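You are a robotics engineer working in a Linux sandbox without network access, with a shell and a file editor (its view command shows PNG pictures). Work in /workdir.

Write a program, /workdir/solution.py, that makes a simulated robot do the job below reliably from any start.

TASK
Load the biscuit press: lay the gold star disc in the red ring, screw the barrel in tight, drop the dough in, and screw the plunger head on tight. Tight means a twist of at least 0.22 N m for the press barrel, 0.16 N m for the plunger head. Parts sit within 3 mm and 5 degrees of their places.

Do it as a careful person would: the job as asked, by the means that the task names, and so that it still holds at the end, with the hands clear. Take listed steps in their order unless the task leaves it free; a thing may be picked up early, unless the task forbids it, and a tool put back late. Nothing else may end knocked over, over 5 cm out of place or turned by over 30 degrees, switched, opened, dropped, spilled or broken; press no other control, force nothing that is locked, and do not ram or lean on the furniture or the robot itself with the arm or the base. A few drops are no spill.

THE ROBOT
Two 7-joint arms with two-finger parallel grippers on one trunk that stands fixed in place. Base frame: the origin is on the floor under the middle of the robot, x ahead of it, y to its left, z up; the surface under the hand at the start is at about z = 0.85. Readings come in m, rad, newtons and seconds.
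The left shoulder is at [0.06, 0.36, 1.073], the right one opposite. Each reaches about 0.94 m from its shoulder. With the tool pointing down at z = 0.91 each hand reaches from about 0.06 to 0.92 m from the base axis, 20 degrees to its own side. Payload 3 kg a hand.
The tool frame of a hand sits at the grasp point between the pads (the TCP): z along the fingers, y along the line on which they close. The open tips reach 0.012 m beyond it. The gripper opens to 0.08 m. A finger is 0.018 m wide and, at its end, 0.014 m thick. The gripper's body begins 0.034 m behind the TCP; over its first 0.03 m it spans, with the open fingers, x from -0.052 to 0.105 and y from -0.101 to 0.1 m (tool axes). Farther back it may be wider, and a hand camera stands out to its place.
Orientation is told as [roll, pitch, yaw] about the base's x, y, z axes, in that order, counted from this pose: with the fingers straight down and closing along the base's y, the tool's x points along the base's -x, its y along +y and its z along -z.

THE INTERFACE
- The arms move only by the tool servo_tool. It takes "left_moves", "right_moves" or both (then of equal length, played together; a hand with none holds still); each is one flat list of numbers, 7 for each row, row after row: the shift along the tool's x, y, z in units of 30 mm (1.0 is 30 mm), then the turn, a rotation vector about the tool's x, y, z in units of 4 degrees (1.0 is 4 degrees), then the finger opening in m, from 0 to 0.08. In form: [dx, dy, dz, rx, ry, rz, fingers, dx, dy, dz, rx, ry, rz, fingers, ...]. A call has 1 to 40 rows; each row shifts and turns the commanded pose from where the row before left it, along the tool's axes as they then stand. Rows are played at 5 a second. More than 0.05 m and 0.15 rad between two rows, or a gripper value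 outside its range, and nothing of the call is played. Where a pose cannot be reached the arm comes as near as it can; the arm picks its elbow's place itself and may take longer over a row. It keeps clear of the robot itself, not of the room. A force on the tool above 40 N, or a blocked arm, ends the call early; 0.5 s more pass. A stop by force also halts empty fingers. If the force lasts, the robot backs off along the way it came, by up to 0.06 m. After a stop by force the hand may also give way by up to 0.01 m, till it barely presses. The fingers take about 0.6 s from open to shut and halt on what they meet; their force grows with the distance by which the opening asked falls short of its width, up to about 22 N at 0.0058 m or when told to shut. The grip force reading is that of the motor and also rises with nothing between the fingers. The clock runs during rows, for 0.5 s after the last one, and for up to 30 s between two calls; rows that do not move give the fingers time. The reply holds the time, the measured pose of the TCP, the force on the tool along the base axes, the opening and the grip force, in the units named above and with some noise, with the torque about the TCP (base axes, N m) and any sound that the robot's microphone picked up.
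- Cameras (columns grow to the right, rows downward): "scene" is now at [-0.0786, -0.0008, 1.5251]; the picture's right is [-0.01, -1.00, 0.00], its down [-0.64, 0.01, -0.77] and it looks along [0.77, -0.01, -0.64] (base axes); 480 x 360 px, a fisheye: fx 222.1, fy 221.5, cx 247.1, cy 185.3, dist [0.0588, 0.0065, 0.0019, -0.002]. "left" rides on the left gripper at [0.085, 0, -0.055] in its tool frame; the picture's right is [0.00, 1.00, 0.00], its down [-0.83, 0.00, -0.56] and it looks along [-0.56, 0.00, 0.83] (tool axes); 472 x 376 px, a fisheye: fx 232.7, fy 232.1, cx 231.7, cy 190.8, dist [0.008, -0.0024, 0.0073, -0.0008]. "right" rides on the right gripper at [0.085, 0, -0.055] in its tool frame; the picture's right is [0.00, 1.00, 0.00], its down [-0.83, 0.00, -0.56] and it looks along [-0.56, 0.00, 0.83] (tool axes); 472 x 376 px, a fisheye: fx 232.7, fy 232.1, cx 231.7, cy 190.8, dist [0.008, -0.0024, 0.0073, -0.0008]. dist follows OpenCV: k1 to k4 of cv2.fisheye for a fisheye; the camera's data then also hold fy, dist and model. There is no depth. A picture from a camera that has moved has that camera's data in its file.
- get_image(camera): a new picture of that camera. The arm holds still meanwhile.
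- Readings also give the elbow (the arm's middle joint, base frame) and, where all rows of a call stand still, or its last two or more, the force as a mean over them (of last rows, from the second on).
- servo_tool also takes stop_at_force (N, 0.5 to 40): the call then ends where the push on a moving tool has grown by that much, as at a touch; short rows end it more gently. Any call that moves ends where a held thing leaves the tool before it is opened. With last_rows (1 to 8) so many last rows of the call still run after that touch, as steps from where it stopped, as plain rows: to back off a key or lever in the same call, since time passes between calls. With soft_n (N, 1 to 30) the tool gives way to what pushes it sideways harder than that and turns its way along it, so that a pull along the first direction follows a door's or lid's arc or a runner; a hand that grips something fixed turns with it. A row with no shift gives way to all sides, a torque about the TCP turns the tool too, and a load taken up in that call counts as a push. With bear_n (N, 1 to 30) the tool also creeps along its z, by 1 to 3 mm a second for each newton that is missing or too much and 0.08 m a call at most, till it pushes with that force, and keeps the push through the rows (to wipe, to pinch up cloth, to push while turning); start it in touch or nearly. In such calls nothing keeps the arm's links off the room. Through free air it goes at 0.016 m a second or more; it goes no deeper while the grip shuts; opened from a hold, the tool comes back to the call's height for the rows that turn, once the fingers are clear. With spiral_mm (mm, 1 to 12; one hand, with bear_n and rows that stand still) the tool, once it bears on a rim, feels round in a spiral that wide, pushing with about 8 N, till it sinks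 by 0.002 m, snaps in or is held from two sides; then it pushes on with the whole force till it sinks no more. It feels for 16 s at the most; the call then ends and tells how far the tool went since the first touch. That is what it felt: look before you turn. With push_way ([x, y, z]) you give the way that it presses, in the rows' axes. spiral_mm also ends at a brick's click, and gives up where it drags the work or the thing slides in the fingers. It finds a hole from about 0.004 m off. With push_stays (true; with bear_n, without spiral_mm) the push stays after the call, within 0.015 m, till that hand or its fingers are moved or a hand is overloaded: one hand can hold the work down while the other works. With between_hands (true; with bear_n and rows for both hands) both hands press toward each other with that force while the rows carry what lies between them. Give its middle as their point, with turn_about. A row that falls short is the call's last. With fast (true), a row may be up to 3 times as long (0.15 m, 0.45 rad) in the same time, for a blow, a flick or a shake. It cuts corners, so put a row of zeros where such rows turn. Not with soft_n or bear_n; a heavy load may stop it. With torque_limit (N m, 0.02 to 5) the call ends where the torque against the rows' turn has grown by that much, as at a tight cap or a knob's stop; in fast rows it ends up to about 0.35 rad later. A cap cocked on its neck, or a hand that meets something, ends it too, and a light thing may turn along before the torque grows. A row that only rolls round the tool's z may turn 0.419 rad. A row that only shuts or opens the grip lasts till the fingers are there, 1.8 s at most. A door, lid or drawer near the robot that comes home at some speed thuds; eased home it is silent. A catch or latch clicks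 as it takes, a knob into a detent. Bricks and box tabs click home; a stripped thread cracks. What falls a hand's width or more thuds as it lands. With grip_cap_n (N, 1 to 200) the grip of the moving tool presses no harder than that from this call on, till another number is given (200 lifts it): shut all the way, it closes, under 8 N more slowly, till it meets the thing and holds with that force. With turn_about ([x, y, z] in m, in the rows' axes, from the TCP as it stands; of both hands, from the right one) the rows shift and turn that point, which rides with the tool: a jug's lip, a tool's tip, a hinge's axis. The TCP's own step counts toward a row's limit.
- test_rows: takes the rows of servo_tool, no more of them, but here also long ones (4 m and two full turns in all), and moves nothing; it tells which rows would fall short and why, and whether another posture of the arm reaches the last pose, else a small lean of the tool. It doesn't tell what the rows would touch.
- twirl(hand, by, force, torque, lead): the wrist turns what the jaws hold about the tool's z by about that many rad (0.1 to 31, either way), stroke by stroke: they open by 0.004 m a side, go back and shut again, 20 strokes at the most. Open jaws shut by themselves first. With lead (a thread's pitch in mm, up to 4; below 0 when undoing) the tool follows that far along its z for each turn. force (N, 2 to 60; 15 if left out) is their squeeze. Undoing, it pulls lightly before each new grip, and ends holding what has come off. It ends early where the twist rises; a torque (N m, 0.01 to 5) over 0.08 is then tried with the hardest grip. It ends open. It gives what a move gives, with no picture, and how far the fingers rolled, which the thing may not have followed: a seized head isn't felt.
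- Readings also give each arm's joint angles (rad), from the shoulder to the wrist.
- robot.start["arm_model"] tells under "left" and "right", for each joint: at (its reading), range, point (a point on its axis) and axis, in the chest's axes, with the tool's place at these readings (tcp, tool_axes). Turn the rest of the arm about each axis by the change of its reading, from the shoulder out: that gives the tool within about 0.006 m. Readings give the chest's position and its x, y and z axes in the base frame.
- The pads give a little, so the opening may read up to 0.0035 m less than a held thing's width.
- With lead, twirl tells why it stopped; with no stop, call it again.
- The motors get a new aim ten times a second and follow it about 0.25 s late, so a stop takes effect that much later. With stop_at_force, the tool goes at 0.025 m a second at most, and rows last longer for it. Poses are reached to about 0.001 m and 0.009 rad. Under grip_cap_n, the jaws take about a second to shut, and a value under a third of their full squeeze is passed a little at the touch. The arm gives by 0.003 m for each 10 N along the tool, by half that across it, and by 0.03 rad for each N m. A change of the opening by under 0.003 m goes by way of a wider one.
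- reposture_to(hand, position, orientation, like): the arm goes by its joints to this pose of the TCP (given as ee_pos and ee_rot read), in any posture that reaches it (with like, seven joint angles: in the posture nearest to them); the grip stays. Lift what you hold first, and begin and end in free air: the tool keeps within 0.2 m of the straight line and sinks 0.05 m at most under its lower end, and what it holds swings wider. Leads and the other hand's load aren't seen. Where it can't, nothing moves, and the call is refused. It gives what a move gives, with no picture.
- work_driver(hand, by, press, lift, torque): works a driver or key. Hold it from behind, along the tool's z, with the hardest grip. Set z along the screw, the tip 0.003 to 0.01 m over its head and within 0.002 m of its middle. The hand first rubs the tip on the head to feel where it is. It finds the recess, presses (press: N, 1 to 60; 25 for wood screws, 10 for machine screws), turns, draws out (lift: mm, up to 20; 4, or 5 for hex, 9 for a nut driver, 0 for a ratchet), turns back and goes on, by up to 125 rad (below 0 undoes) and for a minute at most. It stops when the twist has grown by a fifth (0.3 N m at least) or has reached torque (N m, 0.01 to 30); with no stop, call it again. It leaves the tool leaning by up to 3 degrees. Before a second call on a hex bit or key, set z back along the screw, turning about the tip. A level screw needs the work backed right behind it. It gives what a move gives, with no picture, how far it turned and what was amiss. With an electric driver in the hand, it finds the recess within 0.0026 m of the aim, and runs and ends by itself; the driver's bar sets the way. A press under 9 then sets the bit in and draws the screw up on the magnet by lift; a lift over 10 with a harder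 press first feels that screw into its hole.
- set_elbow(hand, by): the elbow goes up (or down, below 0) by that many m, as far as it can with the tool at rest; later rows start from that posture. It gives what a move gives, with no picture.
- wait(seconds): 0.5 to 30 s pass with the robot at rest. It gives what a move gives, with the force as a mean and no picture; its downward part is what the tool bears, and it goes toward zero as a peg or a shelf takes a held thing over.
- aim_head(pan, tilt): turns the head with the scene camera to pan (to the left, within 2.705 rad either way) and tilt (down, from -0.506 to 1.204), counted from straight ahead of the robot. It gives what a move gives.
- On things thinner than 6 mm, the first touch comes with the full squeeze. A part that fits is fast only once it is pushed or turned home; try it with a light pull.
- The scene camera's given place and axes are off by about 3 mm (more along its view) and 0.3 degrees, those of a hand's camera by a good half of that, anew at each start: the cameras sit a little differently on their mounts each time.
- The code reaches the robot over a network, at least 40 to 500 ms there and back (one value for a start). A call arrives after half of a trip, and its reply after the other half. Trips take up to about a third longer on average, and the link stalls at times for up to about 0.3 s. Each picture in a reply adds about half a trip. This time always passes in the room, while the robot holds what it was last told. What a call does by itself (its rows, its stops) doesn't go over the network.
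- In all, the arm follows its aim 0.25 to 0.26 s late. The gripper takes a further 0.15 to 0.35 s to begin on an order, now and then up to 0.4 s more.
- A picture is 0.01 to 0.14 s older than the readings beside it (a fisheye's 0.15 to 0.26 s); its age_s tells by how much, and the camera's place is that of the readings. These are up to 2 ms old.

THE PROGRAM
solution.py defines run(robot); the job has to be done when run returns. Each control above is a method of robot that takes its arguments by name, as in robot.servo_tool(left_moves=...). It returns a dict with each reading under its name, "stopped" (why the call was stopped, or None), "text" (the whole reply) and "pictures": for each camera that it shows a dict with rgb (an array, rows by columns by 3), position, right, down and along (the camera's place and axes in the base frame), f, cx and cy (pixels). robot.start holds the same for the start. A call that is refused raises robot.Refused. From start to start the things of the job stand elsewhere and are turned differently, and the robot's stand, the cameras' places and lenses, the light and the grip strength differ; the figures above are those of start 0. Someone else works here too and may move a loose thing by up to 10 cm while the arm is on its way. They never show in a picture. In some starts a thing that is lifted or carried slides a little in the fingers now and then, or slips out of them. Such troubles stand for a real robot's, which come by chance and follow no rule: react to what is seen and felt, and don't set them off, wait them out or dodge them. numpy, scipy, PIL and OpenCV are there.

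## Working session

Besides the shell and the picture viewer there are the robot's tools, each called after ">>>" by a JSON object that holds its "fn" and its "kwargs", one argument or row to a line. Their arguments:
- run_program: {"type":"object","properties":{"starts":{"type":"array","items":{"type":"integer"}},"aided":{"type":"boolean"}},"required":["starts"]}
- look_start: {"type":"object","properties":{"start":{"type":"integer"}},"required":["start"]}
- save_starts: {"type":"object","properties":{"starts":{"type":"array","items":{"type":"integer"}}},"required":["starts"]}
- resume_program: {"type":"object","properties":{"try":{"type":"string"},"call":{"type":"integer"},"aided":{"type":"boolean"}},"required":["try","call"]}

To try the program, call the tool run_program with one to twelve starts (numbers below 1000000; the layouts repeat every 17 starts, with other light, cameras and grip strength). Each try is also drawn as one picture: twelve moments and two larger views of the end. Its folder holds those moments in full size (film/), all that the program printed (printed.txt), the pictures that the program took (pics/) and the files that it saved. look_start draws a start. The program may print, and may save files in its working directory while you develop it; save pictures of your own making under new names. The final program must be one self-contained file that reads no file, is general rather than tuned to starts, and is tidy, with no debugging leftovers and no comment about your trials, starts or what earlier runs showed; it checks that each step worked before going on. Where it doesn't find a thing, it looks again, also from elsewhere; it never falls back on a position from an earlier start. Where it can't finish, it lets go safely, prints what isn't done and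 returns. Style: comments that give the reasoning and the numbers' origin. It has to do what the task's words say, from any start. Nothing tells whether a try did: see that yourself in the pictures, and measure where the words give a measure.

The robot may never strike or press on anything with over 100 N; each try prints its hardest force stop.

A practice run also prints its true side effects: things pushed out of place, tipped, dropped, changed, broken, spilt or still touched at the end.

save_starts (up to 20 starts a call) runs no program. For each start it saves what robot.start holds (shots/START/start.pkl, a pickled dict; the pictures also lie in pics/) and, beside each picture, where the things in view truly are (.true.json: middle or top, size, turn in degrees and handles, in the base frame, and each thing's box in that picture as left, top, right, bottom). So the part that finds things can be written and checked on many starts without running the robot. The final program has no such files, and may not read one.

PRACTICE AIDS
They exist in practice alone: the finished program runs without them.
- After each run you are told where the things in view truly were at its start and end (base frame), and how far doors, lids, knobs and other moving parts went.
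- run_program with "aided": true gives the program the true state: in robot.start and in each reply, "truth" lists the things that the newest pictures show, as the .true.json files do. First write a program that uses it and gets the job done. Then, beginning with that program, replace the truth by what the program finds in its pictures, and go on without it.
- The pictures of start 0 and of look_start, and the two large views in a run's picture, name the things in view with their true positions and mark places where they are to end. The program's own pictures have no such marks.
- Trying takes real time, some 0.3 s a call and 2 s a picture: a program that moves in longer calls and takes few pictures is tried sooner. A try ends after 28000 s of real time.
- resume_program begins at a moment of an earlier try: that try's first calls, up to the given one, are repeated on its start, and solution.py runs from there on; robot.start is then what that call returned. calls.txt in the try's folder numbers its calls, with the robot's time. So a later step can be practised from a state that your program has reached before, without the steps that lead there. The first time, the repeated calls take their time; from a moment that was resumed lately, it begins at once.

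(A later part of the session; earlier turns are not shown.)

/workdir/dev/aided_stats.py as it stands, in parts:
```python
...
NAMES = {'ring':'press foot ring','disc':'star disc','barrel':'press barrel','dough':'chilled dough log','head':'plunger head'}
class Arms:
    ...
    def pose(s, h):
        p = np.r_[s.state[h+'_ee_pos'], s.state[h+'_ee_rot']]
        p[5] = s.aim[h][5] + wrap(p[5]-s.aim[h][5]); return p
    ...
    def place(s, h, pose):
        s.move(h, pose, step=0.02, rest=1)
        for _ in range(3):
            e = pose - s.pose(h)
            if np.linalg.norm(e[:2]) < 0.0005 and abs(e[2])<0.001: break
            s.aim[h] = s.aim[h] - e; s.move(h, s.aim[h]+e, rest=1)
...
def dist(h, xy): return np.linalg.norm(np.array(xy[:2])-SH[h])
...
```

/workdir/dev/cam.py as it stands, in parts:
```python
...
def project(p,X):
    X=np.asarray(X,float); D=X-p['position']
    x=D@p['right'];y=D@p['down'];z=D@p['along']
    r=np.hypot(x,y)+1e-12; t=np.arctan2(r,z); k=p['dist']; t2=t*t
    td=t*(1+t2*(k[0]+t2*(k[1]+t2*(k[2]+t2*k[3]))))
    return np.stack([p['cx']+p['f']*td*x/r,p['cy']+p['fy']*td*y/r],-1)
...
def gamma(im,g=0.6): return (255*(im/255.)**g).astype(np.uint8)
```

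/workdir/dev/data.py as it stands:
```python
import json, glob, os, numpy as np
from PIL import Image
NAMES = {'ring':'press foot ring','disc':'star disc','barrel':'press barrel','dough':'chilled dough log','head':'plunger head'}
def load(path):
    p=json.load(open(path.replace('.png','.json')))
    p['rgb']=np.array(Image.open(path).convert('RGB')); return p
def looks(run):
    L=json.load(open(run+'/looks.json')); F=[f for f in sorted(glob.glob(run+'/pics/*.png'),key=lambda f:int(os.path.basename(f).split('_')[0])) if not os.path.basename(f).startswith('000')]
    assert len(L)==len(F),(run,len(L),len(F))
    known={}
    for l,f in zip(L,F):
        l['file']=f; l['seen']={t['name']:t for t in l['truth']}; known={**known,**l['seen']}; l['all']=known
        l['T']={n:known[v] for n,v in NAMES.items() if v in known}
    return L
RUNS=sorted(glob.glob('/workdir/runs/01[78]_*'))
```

View /tmp/m.png

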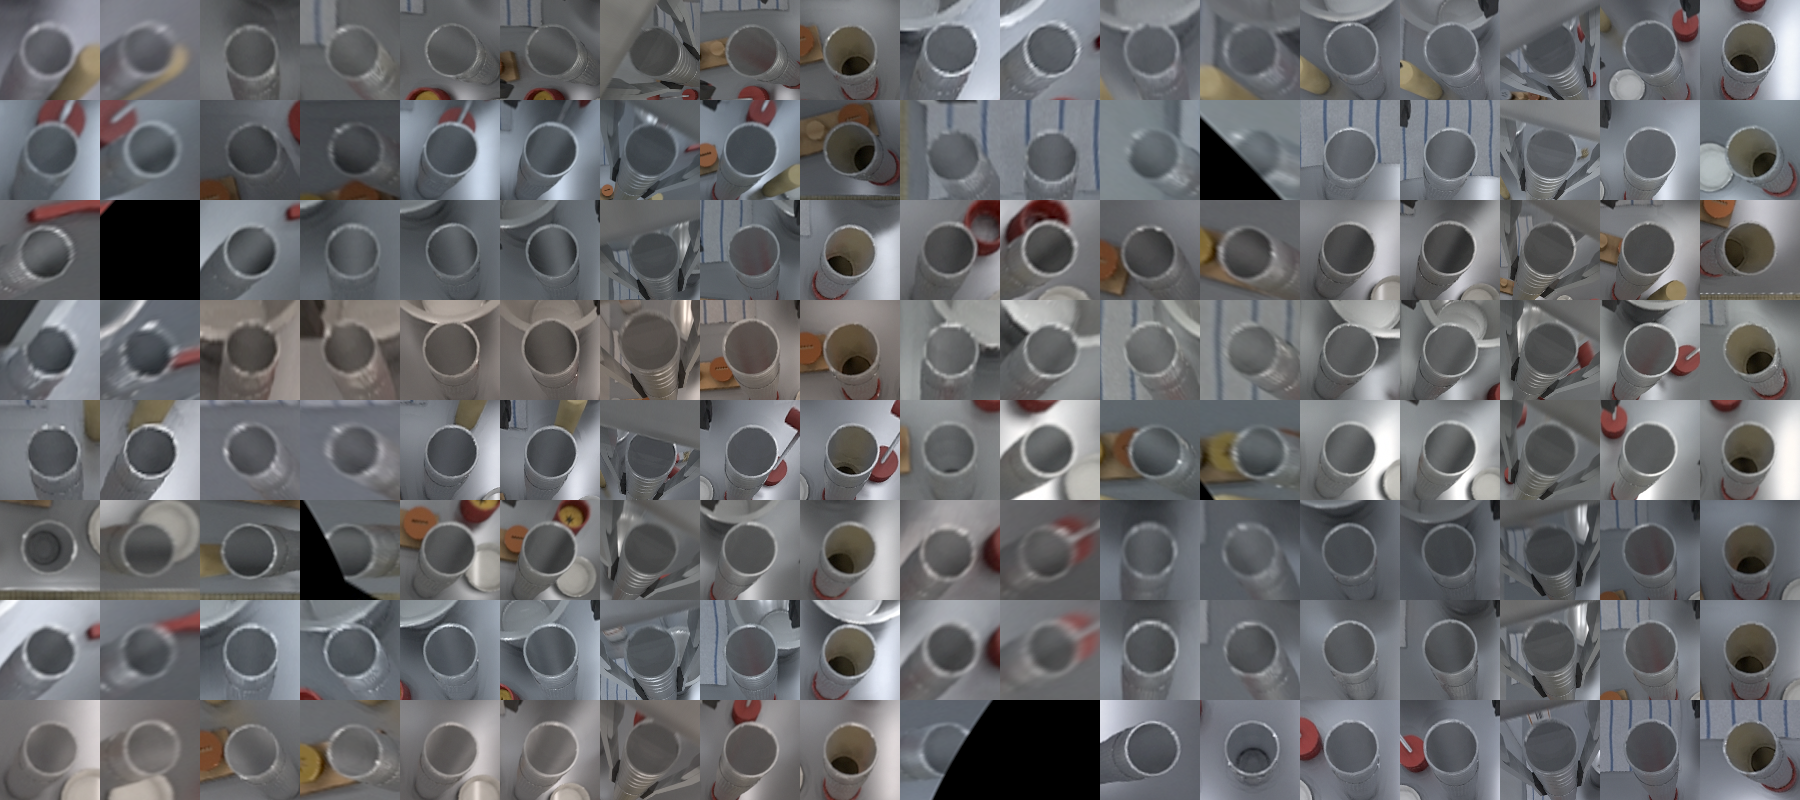

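```bash
cd /workdir/dev; python3 - <<'E'
from data import *
import cam, cv2
a=np.linspace(0,6.28,24,endpoint=False); C=np.c_[np.cos(a),np.sin(a),0*a]
S={}
for r in RUNS:
    L=looks(r)
    for l in L:
        if not (l['tag'] in('survey','calib') or l['tag'].startswith('approach') or l['tag'].startswith('above')): continue
        p=cam.load(l['file']); im=cv2.GaussianBlur(p['rgb'].astype(np.float32),(0,0),0.8)
        body=np.median(im[362:372,150:320].reshape(-1,3),0); im=im/body*body[1]
        ref=np.median(im[im.sum(2)>30][:,1])
        def add(k,X):
            uv=cam.project(p,X).astype(np.float32); ok=(uv[:,1]>5)&(uv[:,1]<245)&(np.hypot(uv[:,0]-232,uv[:,1]-190)<230)
            if ok.sum()<3: return
            c=cv2.remap(im,uv[None,ok,0],uv[None,ok,1],cv2.INTER_LINEAR)[0]+4
            S.setdefault(k,[]).append(np.c_[np.log(c[:,0]/c[:,1]),np.log(c[:,1]/c[:,2]),c[:,1]/ref])
        T=l['seen']
        def ctr(n,z): return np.r_[T[n]['centre'][:2],z]
        n='chilled dough log'
        if n in T and T[n]['foot_top_z'][0]<0.853: add('doughtop',ctr(n,.92)+.012*C); add('doughside',ctr(n,.865)+.012*C)
        n='star disc'
        if n in T and T[n]['foot_top_z'][0]>0.87: add('gold',ctr(n,.875)+.021*C)
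        elif n in T and 'disc' in l['tag']: add('goldin',ctr(n,.865)+.019*C)
        n='ribbon disc'
        if n in T: add('orange',ctr(n,.875)+.021*C)
        n='disc stand'
        if n in T:
            y=np.radians(T[n]['yaw']); d=np.array([np.cos(y),np.sin(y),0]); e=np.array([-d[1],d[0],0])
            add('wood',np.array([ctr(n,.86)+i*d+j*e for i in(-.036,.036) for j in(-.02,-.01,.01,.02)]))
        n='press foot ring'
        if n in T and l['tag'] in('survey','calib'): add('ring',ctr(n,.872)+.031*C)
        n='plunger head'
        if n in T: add('cap',ctr(n,.865)+.024*C)
        if l['tag']=='survey': add('floor',np.array([0.25,l['pose'][1],0])+.1*C); add('table',np.array([.7,-.6,.85])+.03*C)
for k,v in S.items():
    v=np.vstack(v); print('%-10s'%k,len(v),*[np.round(np.percentile(v[:,i],[5,25,50,75,95]),2) for i in range(3)])
L=looks(RUNS[0]); M=np.zeros((376,472)); 
ims=[np.array(Image.open(l['file']).convert('RGB')).astype(float) for r in RUNS[:3] for l in looks(r) if l['cam']=='left' and l['w']>0.075]
ims2=[np.array(Image.open(l['file']).convert('RGB')).astype(float) for r in RUNS[:6] for l in looks(r) if 'head' in l['tag'] and l['w']<0.02]
im=np.hstack([np.mean(ims,0),np.mean(ims2,0)]).astype(np.uint8); im=cv2.resize(cam.gamma(im,0.7),None,fx=2,fy=2)
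im[::40,::4]=(0,255,255); im[::4,:944:40]=(0,255,255); im[::4,944::40]=(0,255,255)
Image.fromarray(im).save('/tmp/m.png')
E
```

```text
doughtop   3540 [0.1  0.11 0.12 0.13 0.14] [0.28 0.34 0.36 0.37 0.4 ] [1.31 1.46 1.54 1.61 1.69]
doughside  5283 [0.1  0.12 0.13 0.14 0.15] [0.33 0.36 0.37 0.39 0.42] [0.69 0.82 0.98 1.12 1.54]
gold       3288 [0.19 0.22 0.23 0.25 0.26] [0.61 0.82 0.87 0.89 0.93] [0.89 1.   1.09 1.25 1.44]
orange     6109 [0.4  0.55 0.57 0.59 0.61] [0.24 0.48 0.52 0.54 0.58] [0.55 0.61 0.68 0.8  0.98]
wood       1774 [0.2  0.22 0.23 0.25 0.51] [0.29 0.32 0.35 0.39 0.68] [0.59 0.74 0.85 0.96 1.1 ]
ring       3795 [0.38 0.69 0.81 0.9  1.15] [-0.03  0.    0.03  0.05  0.09] [0.25 0.39 0.48 0.55 0.78]
cap        6034 [0.1  0.73 0.82 0.9  0.98] [-0.03  0.02  0.04  0.05  0.08] [0.44 0.49 0.55 0.62 0.94]
floor      760 [-0.03  0.02  0.05  0.06  0.07] [-0.05  0.1   0.21  0.23  0.25] [0.75 0.84 0.91 1.02 1.46]
table      768 [-0.05 -0.04 -0.03 -0.03 -0.02] [-0.07 -0.06 -0.05 -0.04 -0.03] [0.76 0.85 0.92 0.96 1.05]
goldin     384 [0.23 0.26 0.27 0.28 0.28] [0.87 0.88 0.9  0.92 0.95] [0.85 1.04 1.13 1.25 1.45]
```

View /tmp/m.png

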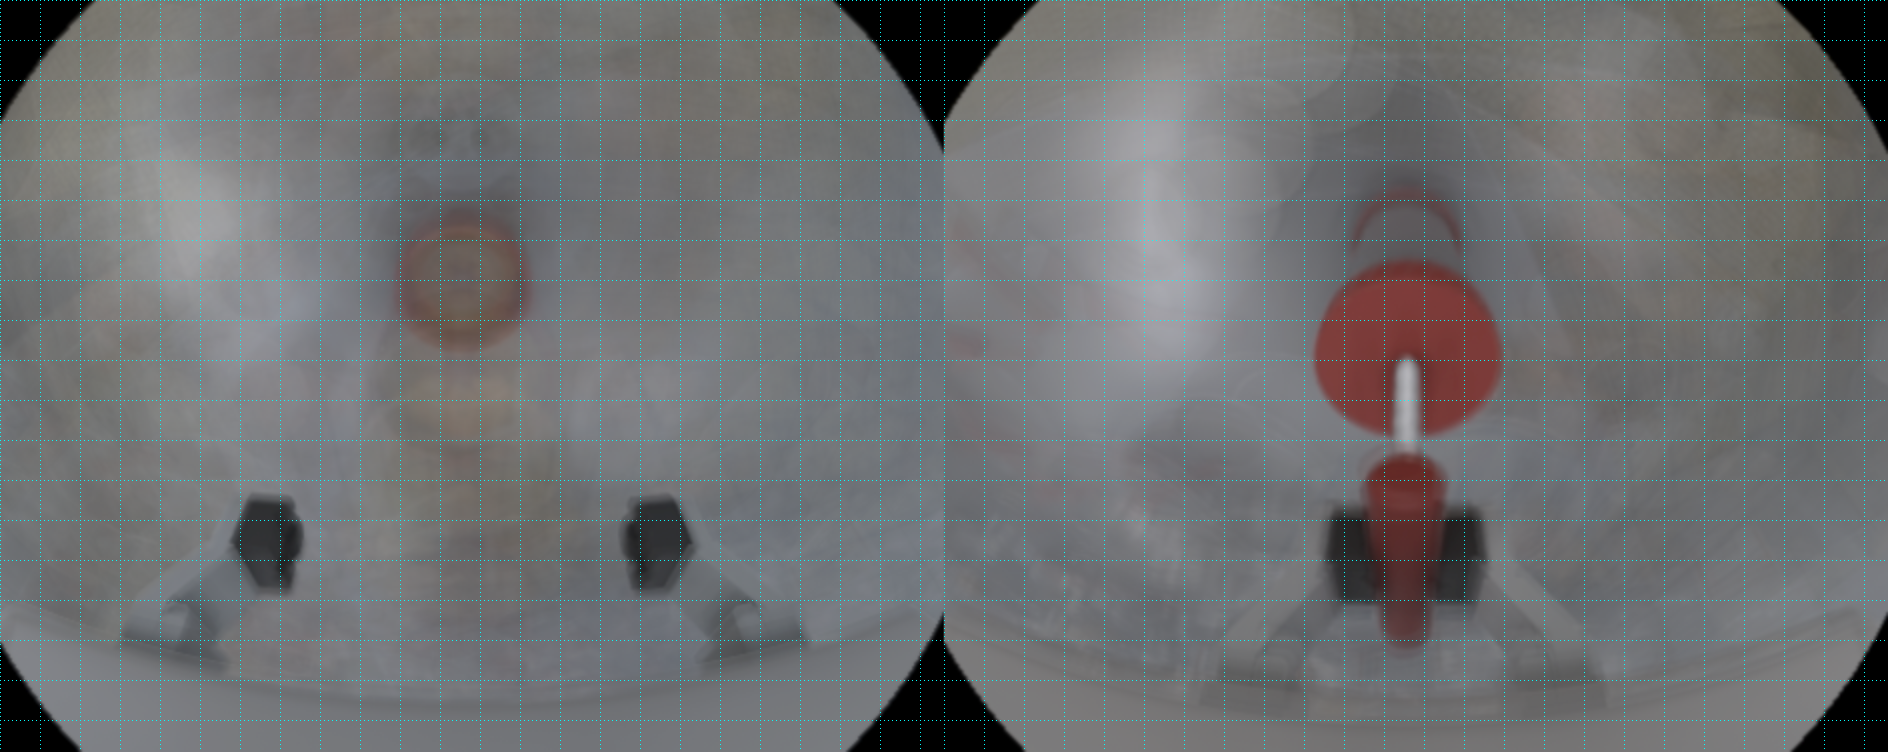

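```bash
cd /workdir; cat > src/a_base.py <<'E'
"""Load a biscuit press: disc into the ring, barrel in, dough in, plunger head on.

The hand cameras find the parts by fitting models of them, made of tubes, to the edges in the
pictures. One hand works at a time. The press stays on the table, whose friction takes up the
twist while the hand bears down on the part that it screws in.

A hand's pose is [x, y, z, roll, pitch, yaw], with the yaw counted on past half a turn, because
the wrist has ends. A part's place is a 4 x 4 frame at the middle of its foot, z up its axis.
"""
from collections import namedtuple

import cv2
import numpy as np
from scipy import ndimage
from scipy.spatial.transform import Rotation

UP = np.array([0.0, 0.0, 1.0])
DOWN = np.diag([-1.0, 1.0, -1.0])   # the tool's axes with the fingers straight down
HANDS = ("left", "right")
TABLE_Z = 0.85
TIP = 0.012                         # the fingertips reach this far beyond the TCP
PALM = 0.034                        # the gripper's body begins this far behind it
OPEN = 0.08

# The parts' sizes in m, measured on the parts. A tube's edges are sought in the channel named.
GREY, RED, YELLOW = range(3)
Tube = namedtuple("Tube", "start end radius bore channel")
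SHAPES = {
    "ring": [Tube((0, 0, 0), (0, 0, 0.027), 0.033, 0.0295, RED)],
    "disc": [Tube((0, 0, 0), (0, 0, 0.003), 0.0275, 0, YELLOW)],
    "barrel": [Tube((0, 0, 0), (0, 0, 0.110), 0.0275, 0.025, GREY)],
    "dough": [Tube((0, 0, 0), (0, 0, 0.070), 0.021, 0, YELLOW)],
    "head": [Tube((0, 0, 0), (0, 0, 0.020), 0.033, 0, RED),                   # cap
             Tube((0, 0, 0.020), (0, 0, 0.091), 0.004, 0, None),              # rod
             Tube((-0.0325, 0, 0.098), (0.0325, 0, 0.098), 0.007, 0, RED)],   # handle
}
RADIUS = {name: tubes[0].radius for name, tubes in SHAPES.items()}
HEIGHT = {"ring": 0.027, "disc": 0.003, "barrel": 0.110, "dough": 0.070, "head": 0.105}
POST_TOP = TABLE_Z + 0.022          # where the discs lie on their stand


class Trouble(Exception):
    """A step went wrong in a way that a fresh look and a new attempt may mend."""


class GiveUp(Exception):
    """The job can't be carried on safely."""


def unit(vectors):
    return vectors / (np.linalg.norm(vectors, axis=-1, keepdims=True) + 1e-12)


def wrap(angle, period=2 * np.pi):
    return (angle + period / 2) % period - period / 2


def turn(rotvec):
    return Rotation.from_rotvec(rotvec).as_matrix()


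def frame(origin, axes=np.eye(3)):
    matrix = np.eye(4)
    matrix[:3, :3], matrix[:3, 3] = axes, origin
    return matrix


def transform(matrix, points):
    return np.asarray(points) @ matrix[:3, :3].T + matrix[:3, 3]


def tool_frame(pose):
    return frame(pose[:3], Rotation.from_euler("xyz", pose[3:]).as_matrix() @ DOWN)


def make_pose(xy, z, yaw, pitch=0.0):
    return np.array([xy[0], xy[1], z, 0.0, pitch, yaw])


def raised(pose, z):
    return np.r_[pose[:2], z, pose[3:]]


def standing(xy, z=TABLE_Z, yaw=0.0):
    return frame([xy[0], xy[1], z], turn(yaw * UP))


def heading(vector):
    return np.arctan2(vector[1], vector[0])


def tilt(place):
    return np.arccos(np.clip(place[2, 2], -1, 1))


def tubes_at(shape, place):
    """The tubes of a shape in the base frame."""
    return [tube._replace(start=transform(place, tube.start), end=transform(place, tube.end))
            for tube in shape]
E
cat > src/b_vision.py <<'E'


# ---------------------------------------------------------------------------------------------
# Pictures

class View:
    """A picture from a hand camera, with what is needed to find points of the room in it."""

    def __init__(self, picture, tool, opening, mount):
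        """tool: the hand's frame; mount: the camera's true frame within its given one."""
        axes = np.column_stack([unit(np.array(picture[key])) for key in ("right", "down", "along")])
        self.given = frame(picture["position"], axes)
        self.camera = self.given @ mount
        self.focal = np.array([picture["f"], picture["fy"]])
        self.centre = np.array([picture["cx"], picture["cy"]])
        self.dist = picture["dist"]
        self.tool = tool
        # Each finger, a little stouter than it is: the pad, and the link out to the body.
        self.fingers = []
        for side in (-1, 1):
            pad, knuckle = side * (opening / 2 + 0.008), side * (opening / 2 + 0.022)
            self.fingers += tubes_at([Tube((0, pad, TIP), (0, pad, -0.012), 0.012, 0, None),
                                      Tube((0, pad, -0.005), (0, knuckle, -0.04), 0.013, 0, None)],
                                     tool)
        # The gripper's grey body fills the bottom of every picture and so gives the colour
        # cast; the picture's median gives the exposure.
        rgb = cv2.GaussianBlur(picture["rgb"].astype(np.float32), (0, 0), 0.8)
        rows, columns = rgb.shape[:2]
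        body = np.median(rgb[-12:-2, columns // 3:-columns // 3].reshape(-1, 3), axis=0) + 1
        rgb *= body[1] / body
        rgb /= np.median(rgb[:2 * rows // 3, columns // 5:-columns // 5, 1]) + 1
        red, green, blue = cv2.split(rgb)
        self.rgb = rgb
        self.channels = {GREY: (red + green + blue) / 3, RED: red - green, YELLOW: green - blue}
        self.hue = np.log((rgb[..., :2] + 0.045) / (rgb[..., 1:] + 0.045))

    @property
    def eye(self):
        return self.camera[:3, 3]

    def project(self, points):
        """Pixels of points of the room, by OpenCV's fisheye model."""
        local = (points - self.eye) @ self.camera[:3, :3]
        off_axis = np.hypot(local[..., 0], local[..., 1]) + 1e-12
        angle = np.arctan2(off_axis, local[..., 2])
        bent = angle * np.polyval([*self.dist[::-1], 1.0], angle ** 2)
        return self.centre + self.focal * local[..., :2] * (bent / off_axis)[..., None]

    def shows(self, points, pixels):
        """Which points lie in the lens's image circle (1.02 rad) and clear of the hand's body."""
        rows, columns = self.rgb.shape[:2]
        inside = ((pixels > 4) & (pixels < [columns - 5, rows - 5])).all(axis=-1)
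        inside &= np.linalg.norm((pixels - self.centre) / self.focal, axis=-1) < 1.02
        rays = (points - self.eye) @ self.tool[:3, :3]
        return inside & (rays[..., 2] > -0.40 * rays[..., 0])

    def likeness(self, colour):
        """A picture of how like a colour of COLOURS each pixel is, from 0 to 1."""
        middle, spread = COLOURS[colour]
        return np.exp(-0.5 * (((self.hue - middle) / spread) ** 4).sum(axis=-1)).astype(np.float32)


# log(red / green) and log(green / blue) of the parts, and how far these may stray: as far as the
# nearest other colours allow (the wooden stand, the orange disc, the olive floor).
COLOURS = {"red": ((0.85, 0.03), (0.45, 0.17)),
           "gold": ((0.24, 0.88), (0.14, 0.27)),
           "tan": ((0.125, 0.38), (0.06, 0.11))}


def sample(image, pixels):
    pixels = pixels.astype(np.float32)
    return cv2.remap(image, pixels[..., 0], pixels[..., 1], cv2.INTER_LINEAR,
                     borderMode=cv2.BORDER_REPLICATE)


def hidden(points, eye, tubes, margin):
    """Which points lie behind the wall of one of the tubes, thickened by the margin."""
    behind = np.zeros(points.shape[:-1], bool)
    for tube in tubes:
        length = np.linalg.norm(tube.end - tube.start)
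        axis = (tube.end - tube.start) / length
        offset, ray = points - tube.start, eye - points
        height, climb = offset @ axis, ray @ axis + 1e-12
        # The stretch of the ray between the tube's two ends, and its distances from the axis.
        first, last = np.clip(np.sort([(-margin - height) / climb,
                                       (length + margin - height) / climb], axis=0), 0, 1)
        offset, ray = offset - height[..., None] * axis, ray - climb[..., None] * axis
        nearest = np.clip(-(offset * ray).sum(-1) / ((ray * ray).sum(-1) + 1e-12), first, last)
        out = [np.linalg.norm(offset + t[..., None] * ray, axis=-1) for t in (nearest, first, last)]
        behind |= ((last > first) & (out[0] < tube.radius + margin)
                   & (np.maximum(out[1], out[2]) > tube.bore - margin))
    return behind


# ---------------------------------------------------------------------------------------------
# Fitting parts to edges

Outline = namedtuple("Outline", "points tangents outwards channel")


def outlines(tube, eye):
    """The edges that a tube shows to an eye: its silhouette and, on the steel one, its bore."""
    length = np.linalg.norm(tube.end - tube.start)
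    axis = (tube.end - tube.start) / length
    height = (eye - tube.start) @ axis
    aside = eye - tube.start - height * axis
    toward = unit(aside + 1e-9)
    across = np.cross(axis, toward)
    grazing = np.arccos(min(1.0, tube.radius / (np.linalg.norm(aside) + 1e-9)))
    angles = np.linspace(-np.pi, np.pi, int(2 * np.pi * tube.radius / 0.003), endpoint=False)
    radial = np.outer(np.cos(angles), toward) + np.outer(np.sin(angles), across)
    around = np.cross(axis, radial)
    pieces, found = [], []
    for middle, face_seen in ((tube.start, height < 0), (tube.end, height > length)):
        # An end's circle is silhouette where just one of its face and the wall is seen.
        edge = (np.abs(angles) < grazing) != face_seen
        pieces.append((middle + tube.radius * radial[edge], around[edge], radial[edge]))
        if face_seen and tube.channel == GREY:
            found.append(Outline(middle + tube.bore * radial, around, radial, GREY))
    steps = np.arange(0.003, length - 0.002, 0.004)
    for angle in (-grazing, grazing) if grazing > 0 else ():
        out = np.cos(angle) * toward + np.sin(angle) * across
        line = tube.start + tube.radius * out + np.outer(steps, axis)
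        pieces.append((line, np.tile(axis, (len(steps), 1)), np.tile(out, (len(steps), 1))))
    silhouette = [np.vstack(column) for column in zip(*pieces)]
    # Steel takes the colour of what it mirrors, so any change counts at its silhouette.
    return found + [Outline(*silhouette, None if tube.channel == GREY else tube.channel)]


def seek_edges(view, outline, reach):
    """Searches across an outline for the picture's edges, as far as reach (m) or 2 pixels.

    Gives for each point the edge's offset (pixels), its strength (1 is a clear edge), and the
    gradient of that offset for a shift of the point in the room.
    """
    points = outline.points
    pixels = view.project(points)
    slopes = np.stack([view.project(points + 1e-4 * e) - pixels for e in np.eye(3)], -1) / 1e-4
    along = np.einsum("nij,nj->ni", slopes, outline.tangents)
    normals = unit(along[:, ::-1] * [1, -1])
    gradients = np.einsum("ni,nij->nj", normals, slopes)
    sign = np.where((gradients * outline.outwards).sum(-1) < 0, -1.0, 1.0)[:, None]
    normals, gradients = normals * sign, gradients * sign
    span = np.maximum(2.0, reach * np.linalg.norm(gradients, axis=1))[:, None]
    steps = 0.5 * np.arange(-int(2 * span.max()) - 3, int(2 * span.max()) + 4)
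    spots = pixels[:, None] + steps[None, :, None] * normals[:, None]
    if outline.channel is None:
        line = sample(view.rgb, spots)
        rise = np.linalg.norm(line[:, 4:] - line[:, :-4], axis=-1) / np.sqrt(3)
    else:
        # Outwards a part's colour falls, while the barrel's dark bore gives way to its rim.
        line = sample(view.channels[outline.channel], spots)
        rise = (line[:, 4:] - line[:, :-4]) * (1 if outline.channel == GREY else -1)
    steps = steps[2:-2]
    peaks = (rise[:, 1:-1] >= rise[:, :-2]) & (rise[:, 1:-1] >= rise[:, 2:])
    nearness = np.clip(1.2 - (steps[1:-1] / span) ** 2, 0, 1)
    merit = peaks * np.sqrt(np.maximum(rise[:, 1:-1], 0)) * nearness
    best, rows = merit.argmax(axis=1) + 1, np.arange(len(points))
    before, top, after = (rise[rows, best + k] for k in (-1, 0, 1))
    offsets = steps[best] + 0.25 * (after - before) / np.maximum(2 * top - before - after, 1e-6)
    strengths = np.where(merit.max(axis=1) > 0, top / 0.10, 0)
    return np.clip(offsets, -span[:, 0] - 1, span[:, 0] + 1), strengths, gradients


def measure(view, tubes, screens, reach):
    """Points, offsets, weights and gradients of all that a view shows of the tubes' edges."""
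    columns, total = [(np.zeros((0, 3)), np.zeros(0), np.zeros(0), np.zeros((0, 3)))], 0
    for tube in (tube for tube in tubes if tube.channel is not None):
        others = [other for other in tubes + screens + view.fingers if other is not tube]
        for outline in outlines(tube, view.eye):
            total += len(outline.points)
            seen = view.shows(outline.points, view.project(outline.points))
            seen &= ~hidden(outline.points, view.eye, others, 0.001)
            if seen.any():
                outline = Outline(*(column[seen] for column in outline[:3]), outline.channel)
                offsets, strengths, gradients = seek_edges(view, outline, reach)
                weights = np.clip(strengths, 0, 1) ** 2 * (0.3 if outline.channel is None else 1)
                columns.append((outline.points, offsets, weights, gradients))
    return [np.concatenate(column) for column in zip(*columns)] + [total]
E
cat > dev/vis.py <<'E'
import sys; sys.path.insert(0,'/workdir/dev')
exec(open('/workdir/src/a_base.py').read()+open('/workdir/src/b_vision.py').read())
from data import *
np.set_printoptions(suppress=True,precision=2,linewidth=200)
def view(l,mount=np.eye(4)): return View(load(l['file']),tool_frame(np.array(l['pose'])),l['w'],mount)
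def tplace(l,n):
    t=l['T'][n]; return standing(t['centre'][:2],(t['foot_top_z'][0]+t['foot_top_z'][1]-HEIGHT[n])/2,np.radians(t['yaw']))
def overlay(v,tubes,screens,reach=0.003,size=400,pad=12):
    P,o,w,g,_=measure(v,tubes,screens,reach); uv=v.project(P)
    if not len(P): return np.zeros((size,size,3),np.uint8)
    c=(uv.max(0)+uv.min(0))/2; h=(uv.max(0)-uv.min(0)).max()/2+pad; s=size/(2*h)
    M=np.array([[s,0,size/2-s*c[0]],[0,s,size/2-s*c[1]]])
    im=cv2.warpAffine((np.clip(v.rgb/2.2,0,1)**0.7*255).astype(np.uint8),M,(size,size),flags=cv2.INTER_CUBIC)
    e=v.project(P+g/(g*g).sum(1)[:,None]*o[:,None])
    for a,b,ww in zip(uv,e,w):
        cv2.circle(im,tuple(int(x) for x in M@np.r_[a,1]),1,(0,255,0),-1)
        if ww>0.1: cv2.circle(im,tuple(int(x) for x in M@np.r_[b,1]),1,(0,120,255),-1)
    return im
def sheet(ims,c,path='/tmp/m.png'):
    ims=list(ims)+[ims[0]*0]*(-len(ims)%c)
    Image.fromarray(np.vstack([np.hstack(ims[i:i+c]) for i in range(0,len(ims),c)])).save(path)
E
cd dev; python3 - <<'E'
from vis import *
L=looks(RUNS[1]); ims=[]
for tag,n in [('approach ring','ring'),('hover ring','ring'),('calib','ring'),('approach disc','disc'),('hover disc','disc'),('above disc','disc'),('approach barrel','barrel'),('hover barrel','barrel'),('hover barrel','ring'),('released barrel','barrel'),('approach dough','dough'),('hover dough','dough'),('hover dough','barrel'),('approach head','head'),('hover head','head')]:
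    l=[l for l in L if l['tag']==tag]; l=l[min(1,len(l)-1)]; v=view(l)
    ims.append(overlay(v,tubes_at(SHAPES[n],tplace(l,n)),[t for k in l['T'] if k!=n for t in tubes_at(SHAPES[k],tplace(l,k))],size=380))
sheet(ims,5)
E
```

```text
(no output)
```

View /tmp/m.png

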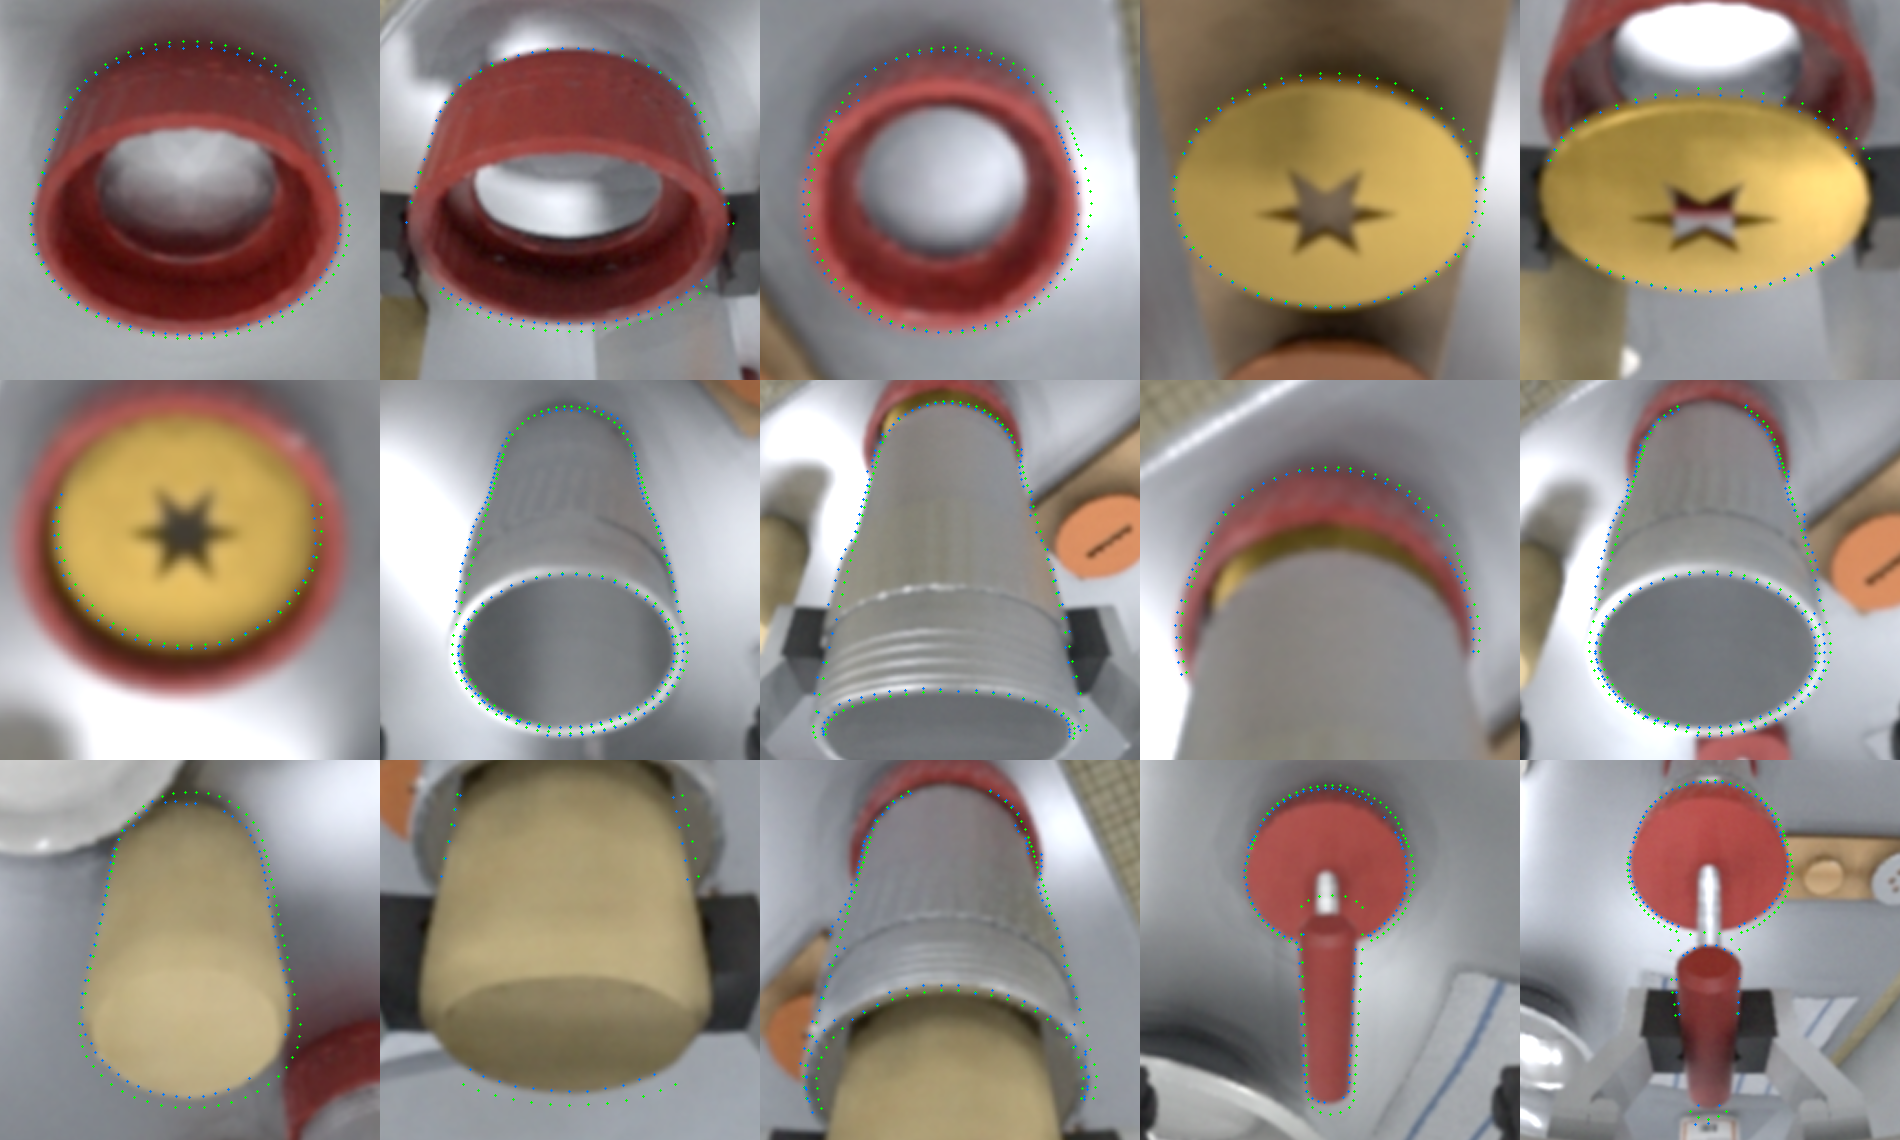

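```bash
cd /workdir/dev; cat > geom.py <<'E'
from vis import *
import sys
def rows(v,n,place,screens,reach):
    tubes=tubes_at(SHAPES[n],place); out=[]
    for i,t in enumerate(tubes):
        if t.channel is None: continue
        ax=unit(t.end-t.start); Ln=np.linalg.norm(t.end-t.start)
        for o in outlines(t,v.eye):
            seen=v.shows(o.points,v.project(o.points))&~hidden(o.points,v.eye,[x for x in tubes+screens+v.fingers if x is not t],0.001)
            if not seen.any(): continue
            o=Outline(*(c[seen] for c in o[:3]),o.channel); off,s,g=seek_edges(v,o,reach)
            h=(o.points-t.start)@ax
            for k in range(len(off)):
                if s[k]<0.8: continue
                part='start' if h[k]<1e-5 else 'end' if h[k]>Ln-1e-5 else 'side%d'%int(h[k]/Ln*(5 if n=='barrel' else 2))
                key='%s%d %s%s'%(n,i,part,' bore' if o.channel==GREY else '')
                d={key+' r':g[k]@o.outwards[k]}
                if part in('start','end'): d[key+' z']=g[k]@ax
                if i==2: d['handle height']=g[k]@place[:3,2]
                C=v.camera; m=-np.r_[g[k]@C[:3,:3],np.cross(o.points[k]-v.eye,g[k])@C[:3,:3]]
                out.append((off[k],d,m,n,g[k]))
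    return out
mounts={}
cache={}
for r in RUNS:
    for l in looks(r):
        if l['cam']!='scene' and l['tag'].split()[0] in('calib','approach','above','released','survey'): cache.setdefault(r,[]).append(l)
import scipy.sparse as sp, scipy.sparse.linalg as spl
for it,reach in enumerate((0.004,0.003)):
    idx={}; I=[];J=[];V=[];b=[]
    def ix(k): return idx.setdefault(k,len(idx))
    for r,L in cache.items():
        for l in L:
            v=view(l,mounts.get((r,l['cam']),np.eye(4)))
            P={n:tplace(l,n) for n in l['T']}
            for n in P:
                if l['T'][n]['tilt']>0 or NAMES[n] not in l['seen']: continue
                if np.linalg.norm(P[n][:3,3]-v.eye)>0.32 or (n=='disc' and P[n][2,3]<0.87): continue
                for off,d,m,n,g in rows(v,n,P[n],[t for k in P if k!=n for t in tubes_at(SHAPES[k],P[k])],reach):
                    e=[(ix(('g',k)),x) for k,x in d.items()]+[(ix(('m',r,l['cam'],j)),m[j]) for j in range(6)]+[(ix(('p',r,n,tuple(l['T'][n]['centre']),j)),g[j]) for j in range(2)]
                    for j,x in e: I.append(len(b));J.append(j);V.append(x)
                    b.append(off)
    A=sp.csr_matrix((V,(I,J))); b=np.array(b)
    sig=np.array([0.003 if k[0]=='g' else 0.0001 if k[0]=='p' else (0.002 if k[3]<3 else 0.003) for k in idx]); w=np.ones(len(b))
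    for _ in range(6):
        x=np.linalg.solve((A.T@sp.diags(w)@A).toarray()+np.diag(1/sig**2),A.T@(w*b)); res=b-A@x; w=1/(1+(res/0.7)**2)
    for r in cache:
        for h in HANDS:
            d=np.array([x[idx[('m',r,h,j)]] for j in range(6)]); M=mounts[r,h]=mounts.get((r,h),np.eye(4))@frame(d[:3],turn(d[3:]))
            if it: print(r[-7:],h,M[:3,3]*1000,np.degrees(Rotation.from_matrix(M[:3,:3]).as_rotvec()))
    print('median res',np.median(abs(res)),len(b))
cnt=np.asarray((A!=0).sum(0)).ravel()
for k in sorted(k for k in idx if k[0]=='g'): print('%-28s %6.2f mm  n=%d'%(k[1],x[idx[k]]*1000,cnt[idx[k]]))
import pickle; pickle.dump(mounts,open('mounts.pkl','wb'))
E
time python3 geom.py
```

```text
median res 0.39132170545675693 75196
_start3 left [-0.96  0.8  -1.93] [0.01 0.19 0.24]
_start3 right [-0.1   1.95 -1.94] [-0.02  0.09 -0.06]
_start4 left [ 0.66 -0.18 -0.69] [-0.06  0.21 -0.03]
_start4 right [-0.06 -0.02 -3.01] [-0.18  0.35 -0.02]
_start5 left [ 1.24  1.15 -3.39] [-0.15  0.03  0.08]
_start5 right [ 2.37  1.69 -1.76] [ 0.17  0.15 -0.05]
_start6 left [-0.35 -1.03  0.23] [-0.26  0.13 -0.03]
_start6 right [ 1.13 -0.03  4.2 ] [ 0.01  0.05 -0.05]
_start7 left [ 2.    0.87 -2.67] [0.03 0.15 0.25]
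_start7 right [-0.05 -0.05 -2.16] [ 0.05  0.17 -0.14]
_start8 left [-1.03 -0.56 -0.77] [-0.01  0.38 -0.21]
_start8 right [-0.04  0.73  2.95] [ 0.08  0.23 -0.07]
start10 left [ 0.6   0.79 -0.66] [-0.16  0.07  0.16]
start10 right [0.3  0.92 0.06] [-0.03  0.03 -0.19]
start11 left [ 1.16 -0.06  0.08] [0.1  0.01 0.12]
start11 right [ 0.38  2.44 -2.56] [ 0.08 -0.04  0.13]
start12 left [-0.59 -1.62  0.36] [-0.14  0.12  0.03]
start12 right [ 1.33  0.17 -0.57] [ 0.08 -0.09 -0.1 ]
start13 left [ 1.26  1.84 -0.25] [-0.35  0.07 -0.23]
start13 right [-1.14  2.14  0.41] [-0.17  0.21  0.05]
start14 left [-1.52 -0.16 -0.5 ] [-0.08  0.01  0.26]
start14 right [-0.7   1.45  3.17] [-0.2   0.02 -0.06]
start15 left [-0.18  0.19 -1.08] [0.09 0.23 0.05]
start15 right [ 0.49  0.08 -1.75] [0.22 0.   0.21]
start16 left [-0.1  -0.46 -0.56] [-0.02 -0.21 -0.1 ]
start16 right [ 2.46  2.05 -4.81] [0.01 0.07 0.14]
start19 left [-0.62  2.13  0.18] [-0.16 -0.04  0.3 ]
start19 right [-0.9   0.28 -1.12] [-0.07 -0.    0.04]
_start2 left [ 0.52 -0.86 -0.64] [-0.08  0.04  0.25]
_start2 right [ 0.66 -1.66 -0.41] [-0.21  0.07  0.03]
_start9 left [-0.38 -0.78 -1.15] [-0.13  0.13 -0.44]
_start9 right [ 0.67 -1.64 -0.62] [-0.07  0.27 -0.14]
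median res 0.36849604888708626 75236
barrel0 end bore r            -0.03 mm  n=9250
barrel0 end bore z             0.21 mm  n=9250
barrel0 end r                  0.19 mm  n=5197
barrel0 end z                 -1.55 mm  n=5197
barrel0 side0 r                0.37 mm  n=1800
barrel0 side1 r                0.08 mm  n=1995
barrel0 side2 r                1.10 mm  n=1403
barrel0 side3 r                1.60 mm  n=1921
barrel0 side4 r                0.15 mm  n=1636
barrel0 start r               -0.20 mm  n=3949
barrel0 start z                1.59 mm  n=3949
disc0 end r                   -0.45 mm  n=2827
disc0 end z                    0.62 mm  n=2827
disc0 start r                 -0.76 mm  n=2038
disc0 start z                  0.79 mm  n=2038
dough0 end r                  -1.27 mm  n=2896
dough0 end z                  -0.90 mm  n=2896
dough0 side0 r                -0.25 mm  n=2149
dough0 side1 r                -0.25 mm  n=2209
dough0 start r                -0.84 mm  n=1420
dough0 start z                 4.59 mm  n=1420
handle height                  0.98 mm  n=4166
head0 end r                   -0.42 mm  n=5442
head0 end z                   -1.93 mm  n=5442
head0 side0 r                 -0.50 mm  n=647
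head0 side1 r                 -0.34 mm  n=647
head0 start r                 -0.87 mm  n=4025
head0 start z                  0.59 mm  n=4025
head2 end r                   -1.35 mm  n=379
head2 end z                   -3.16 mm  n=379
head2 side0 r                 -0.41 mm  n=1763
head2 side1 r                 -0.39 mm  n=1679
head2 start r                 -1.36 mm  n=345
head2 start z                  3.19 mm  n=345
ring0 end r                   -0.15 mm  n=9398
ring0 end z                    0.43 mm  n=9398
ring0 side0 r                 -0.47 mm  n=1738
ring0 side1 r                 -0.12 mm  n=1721
ring0 start r                 -0.71 mm  n=6762
ring0 start z                  0.33 mm  n=6762
real	0m58.198s
user	0m53.547s
sys	0m0.998s
```

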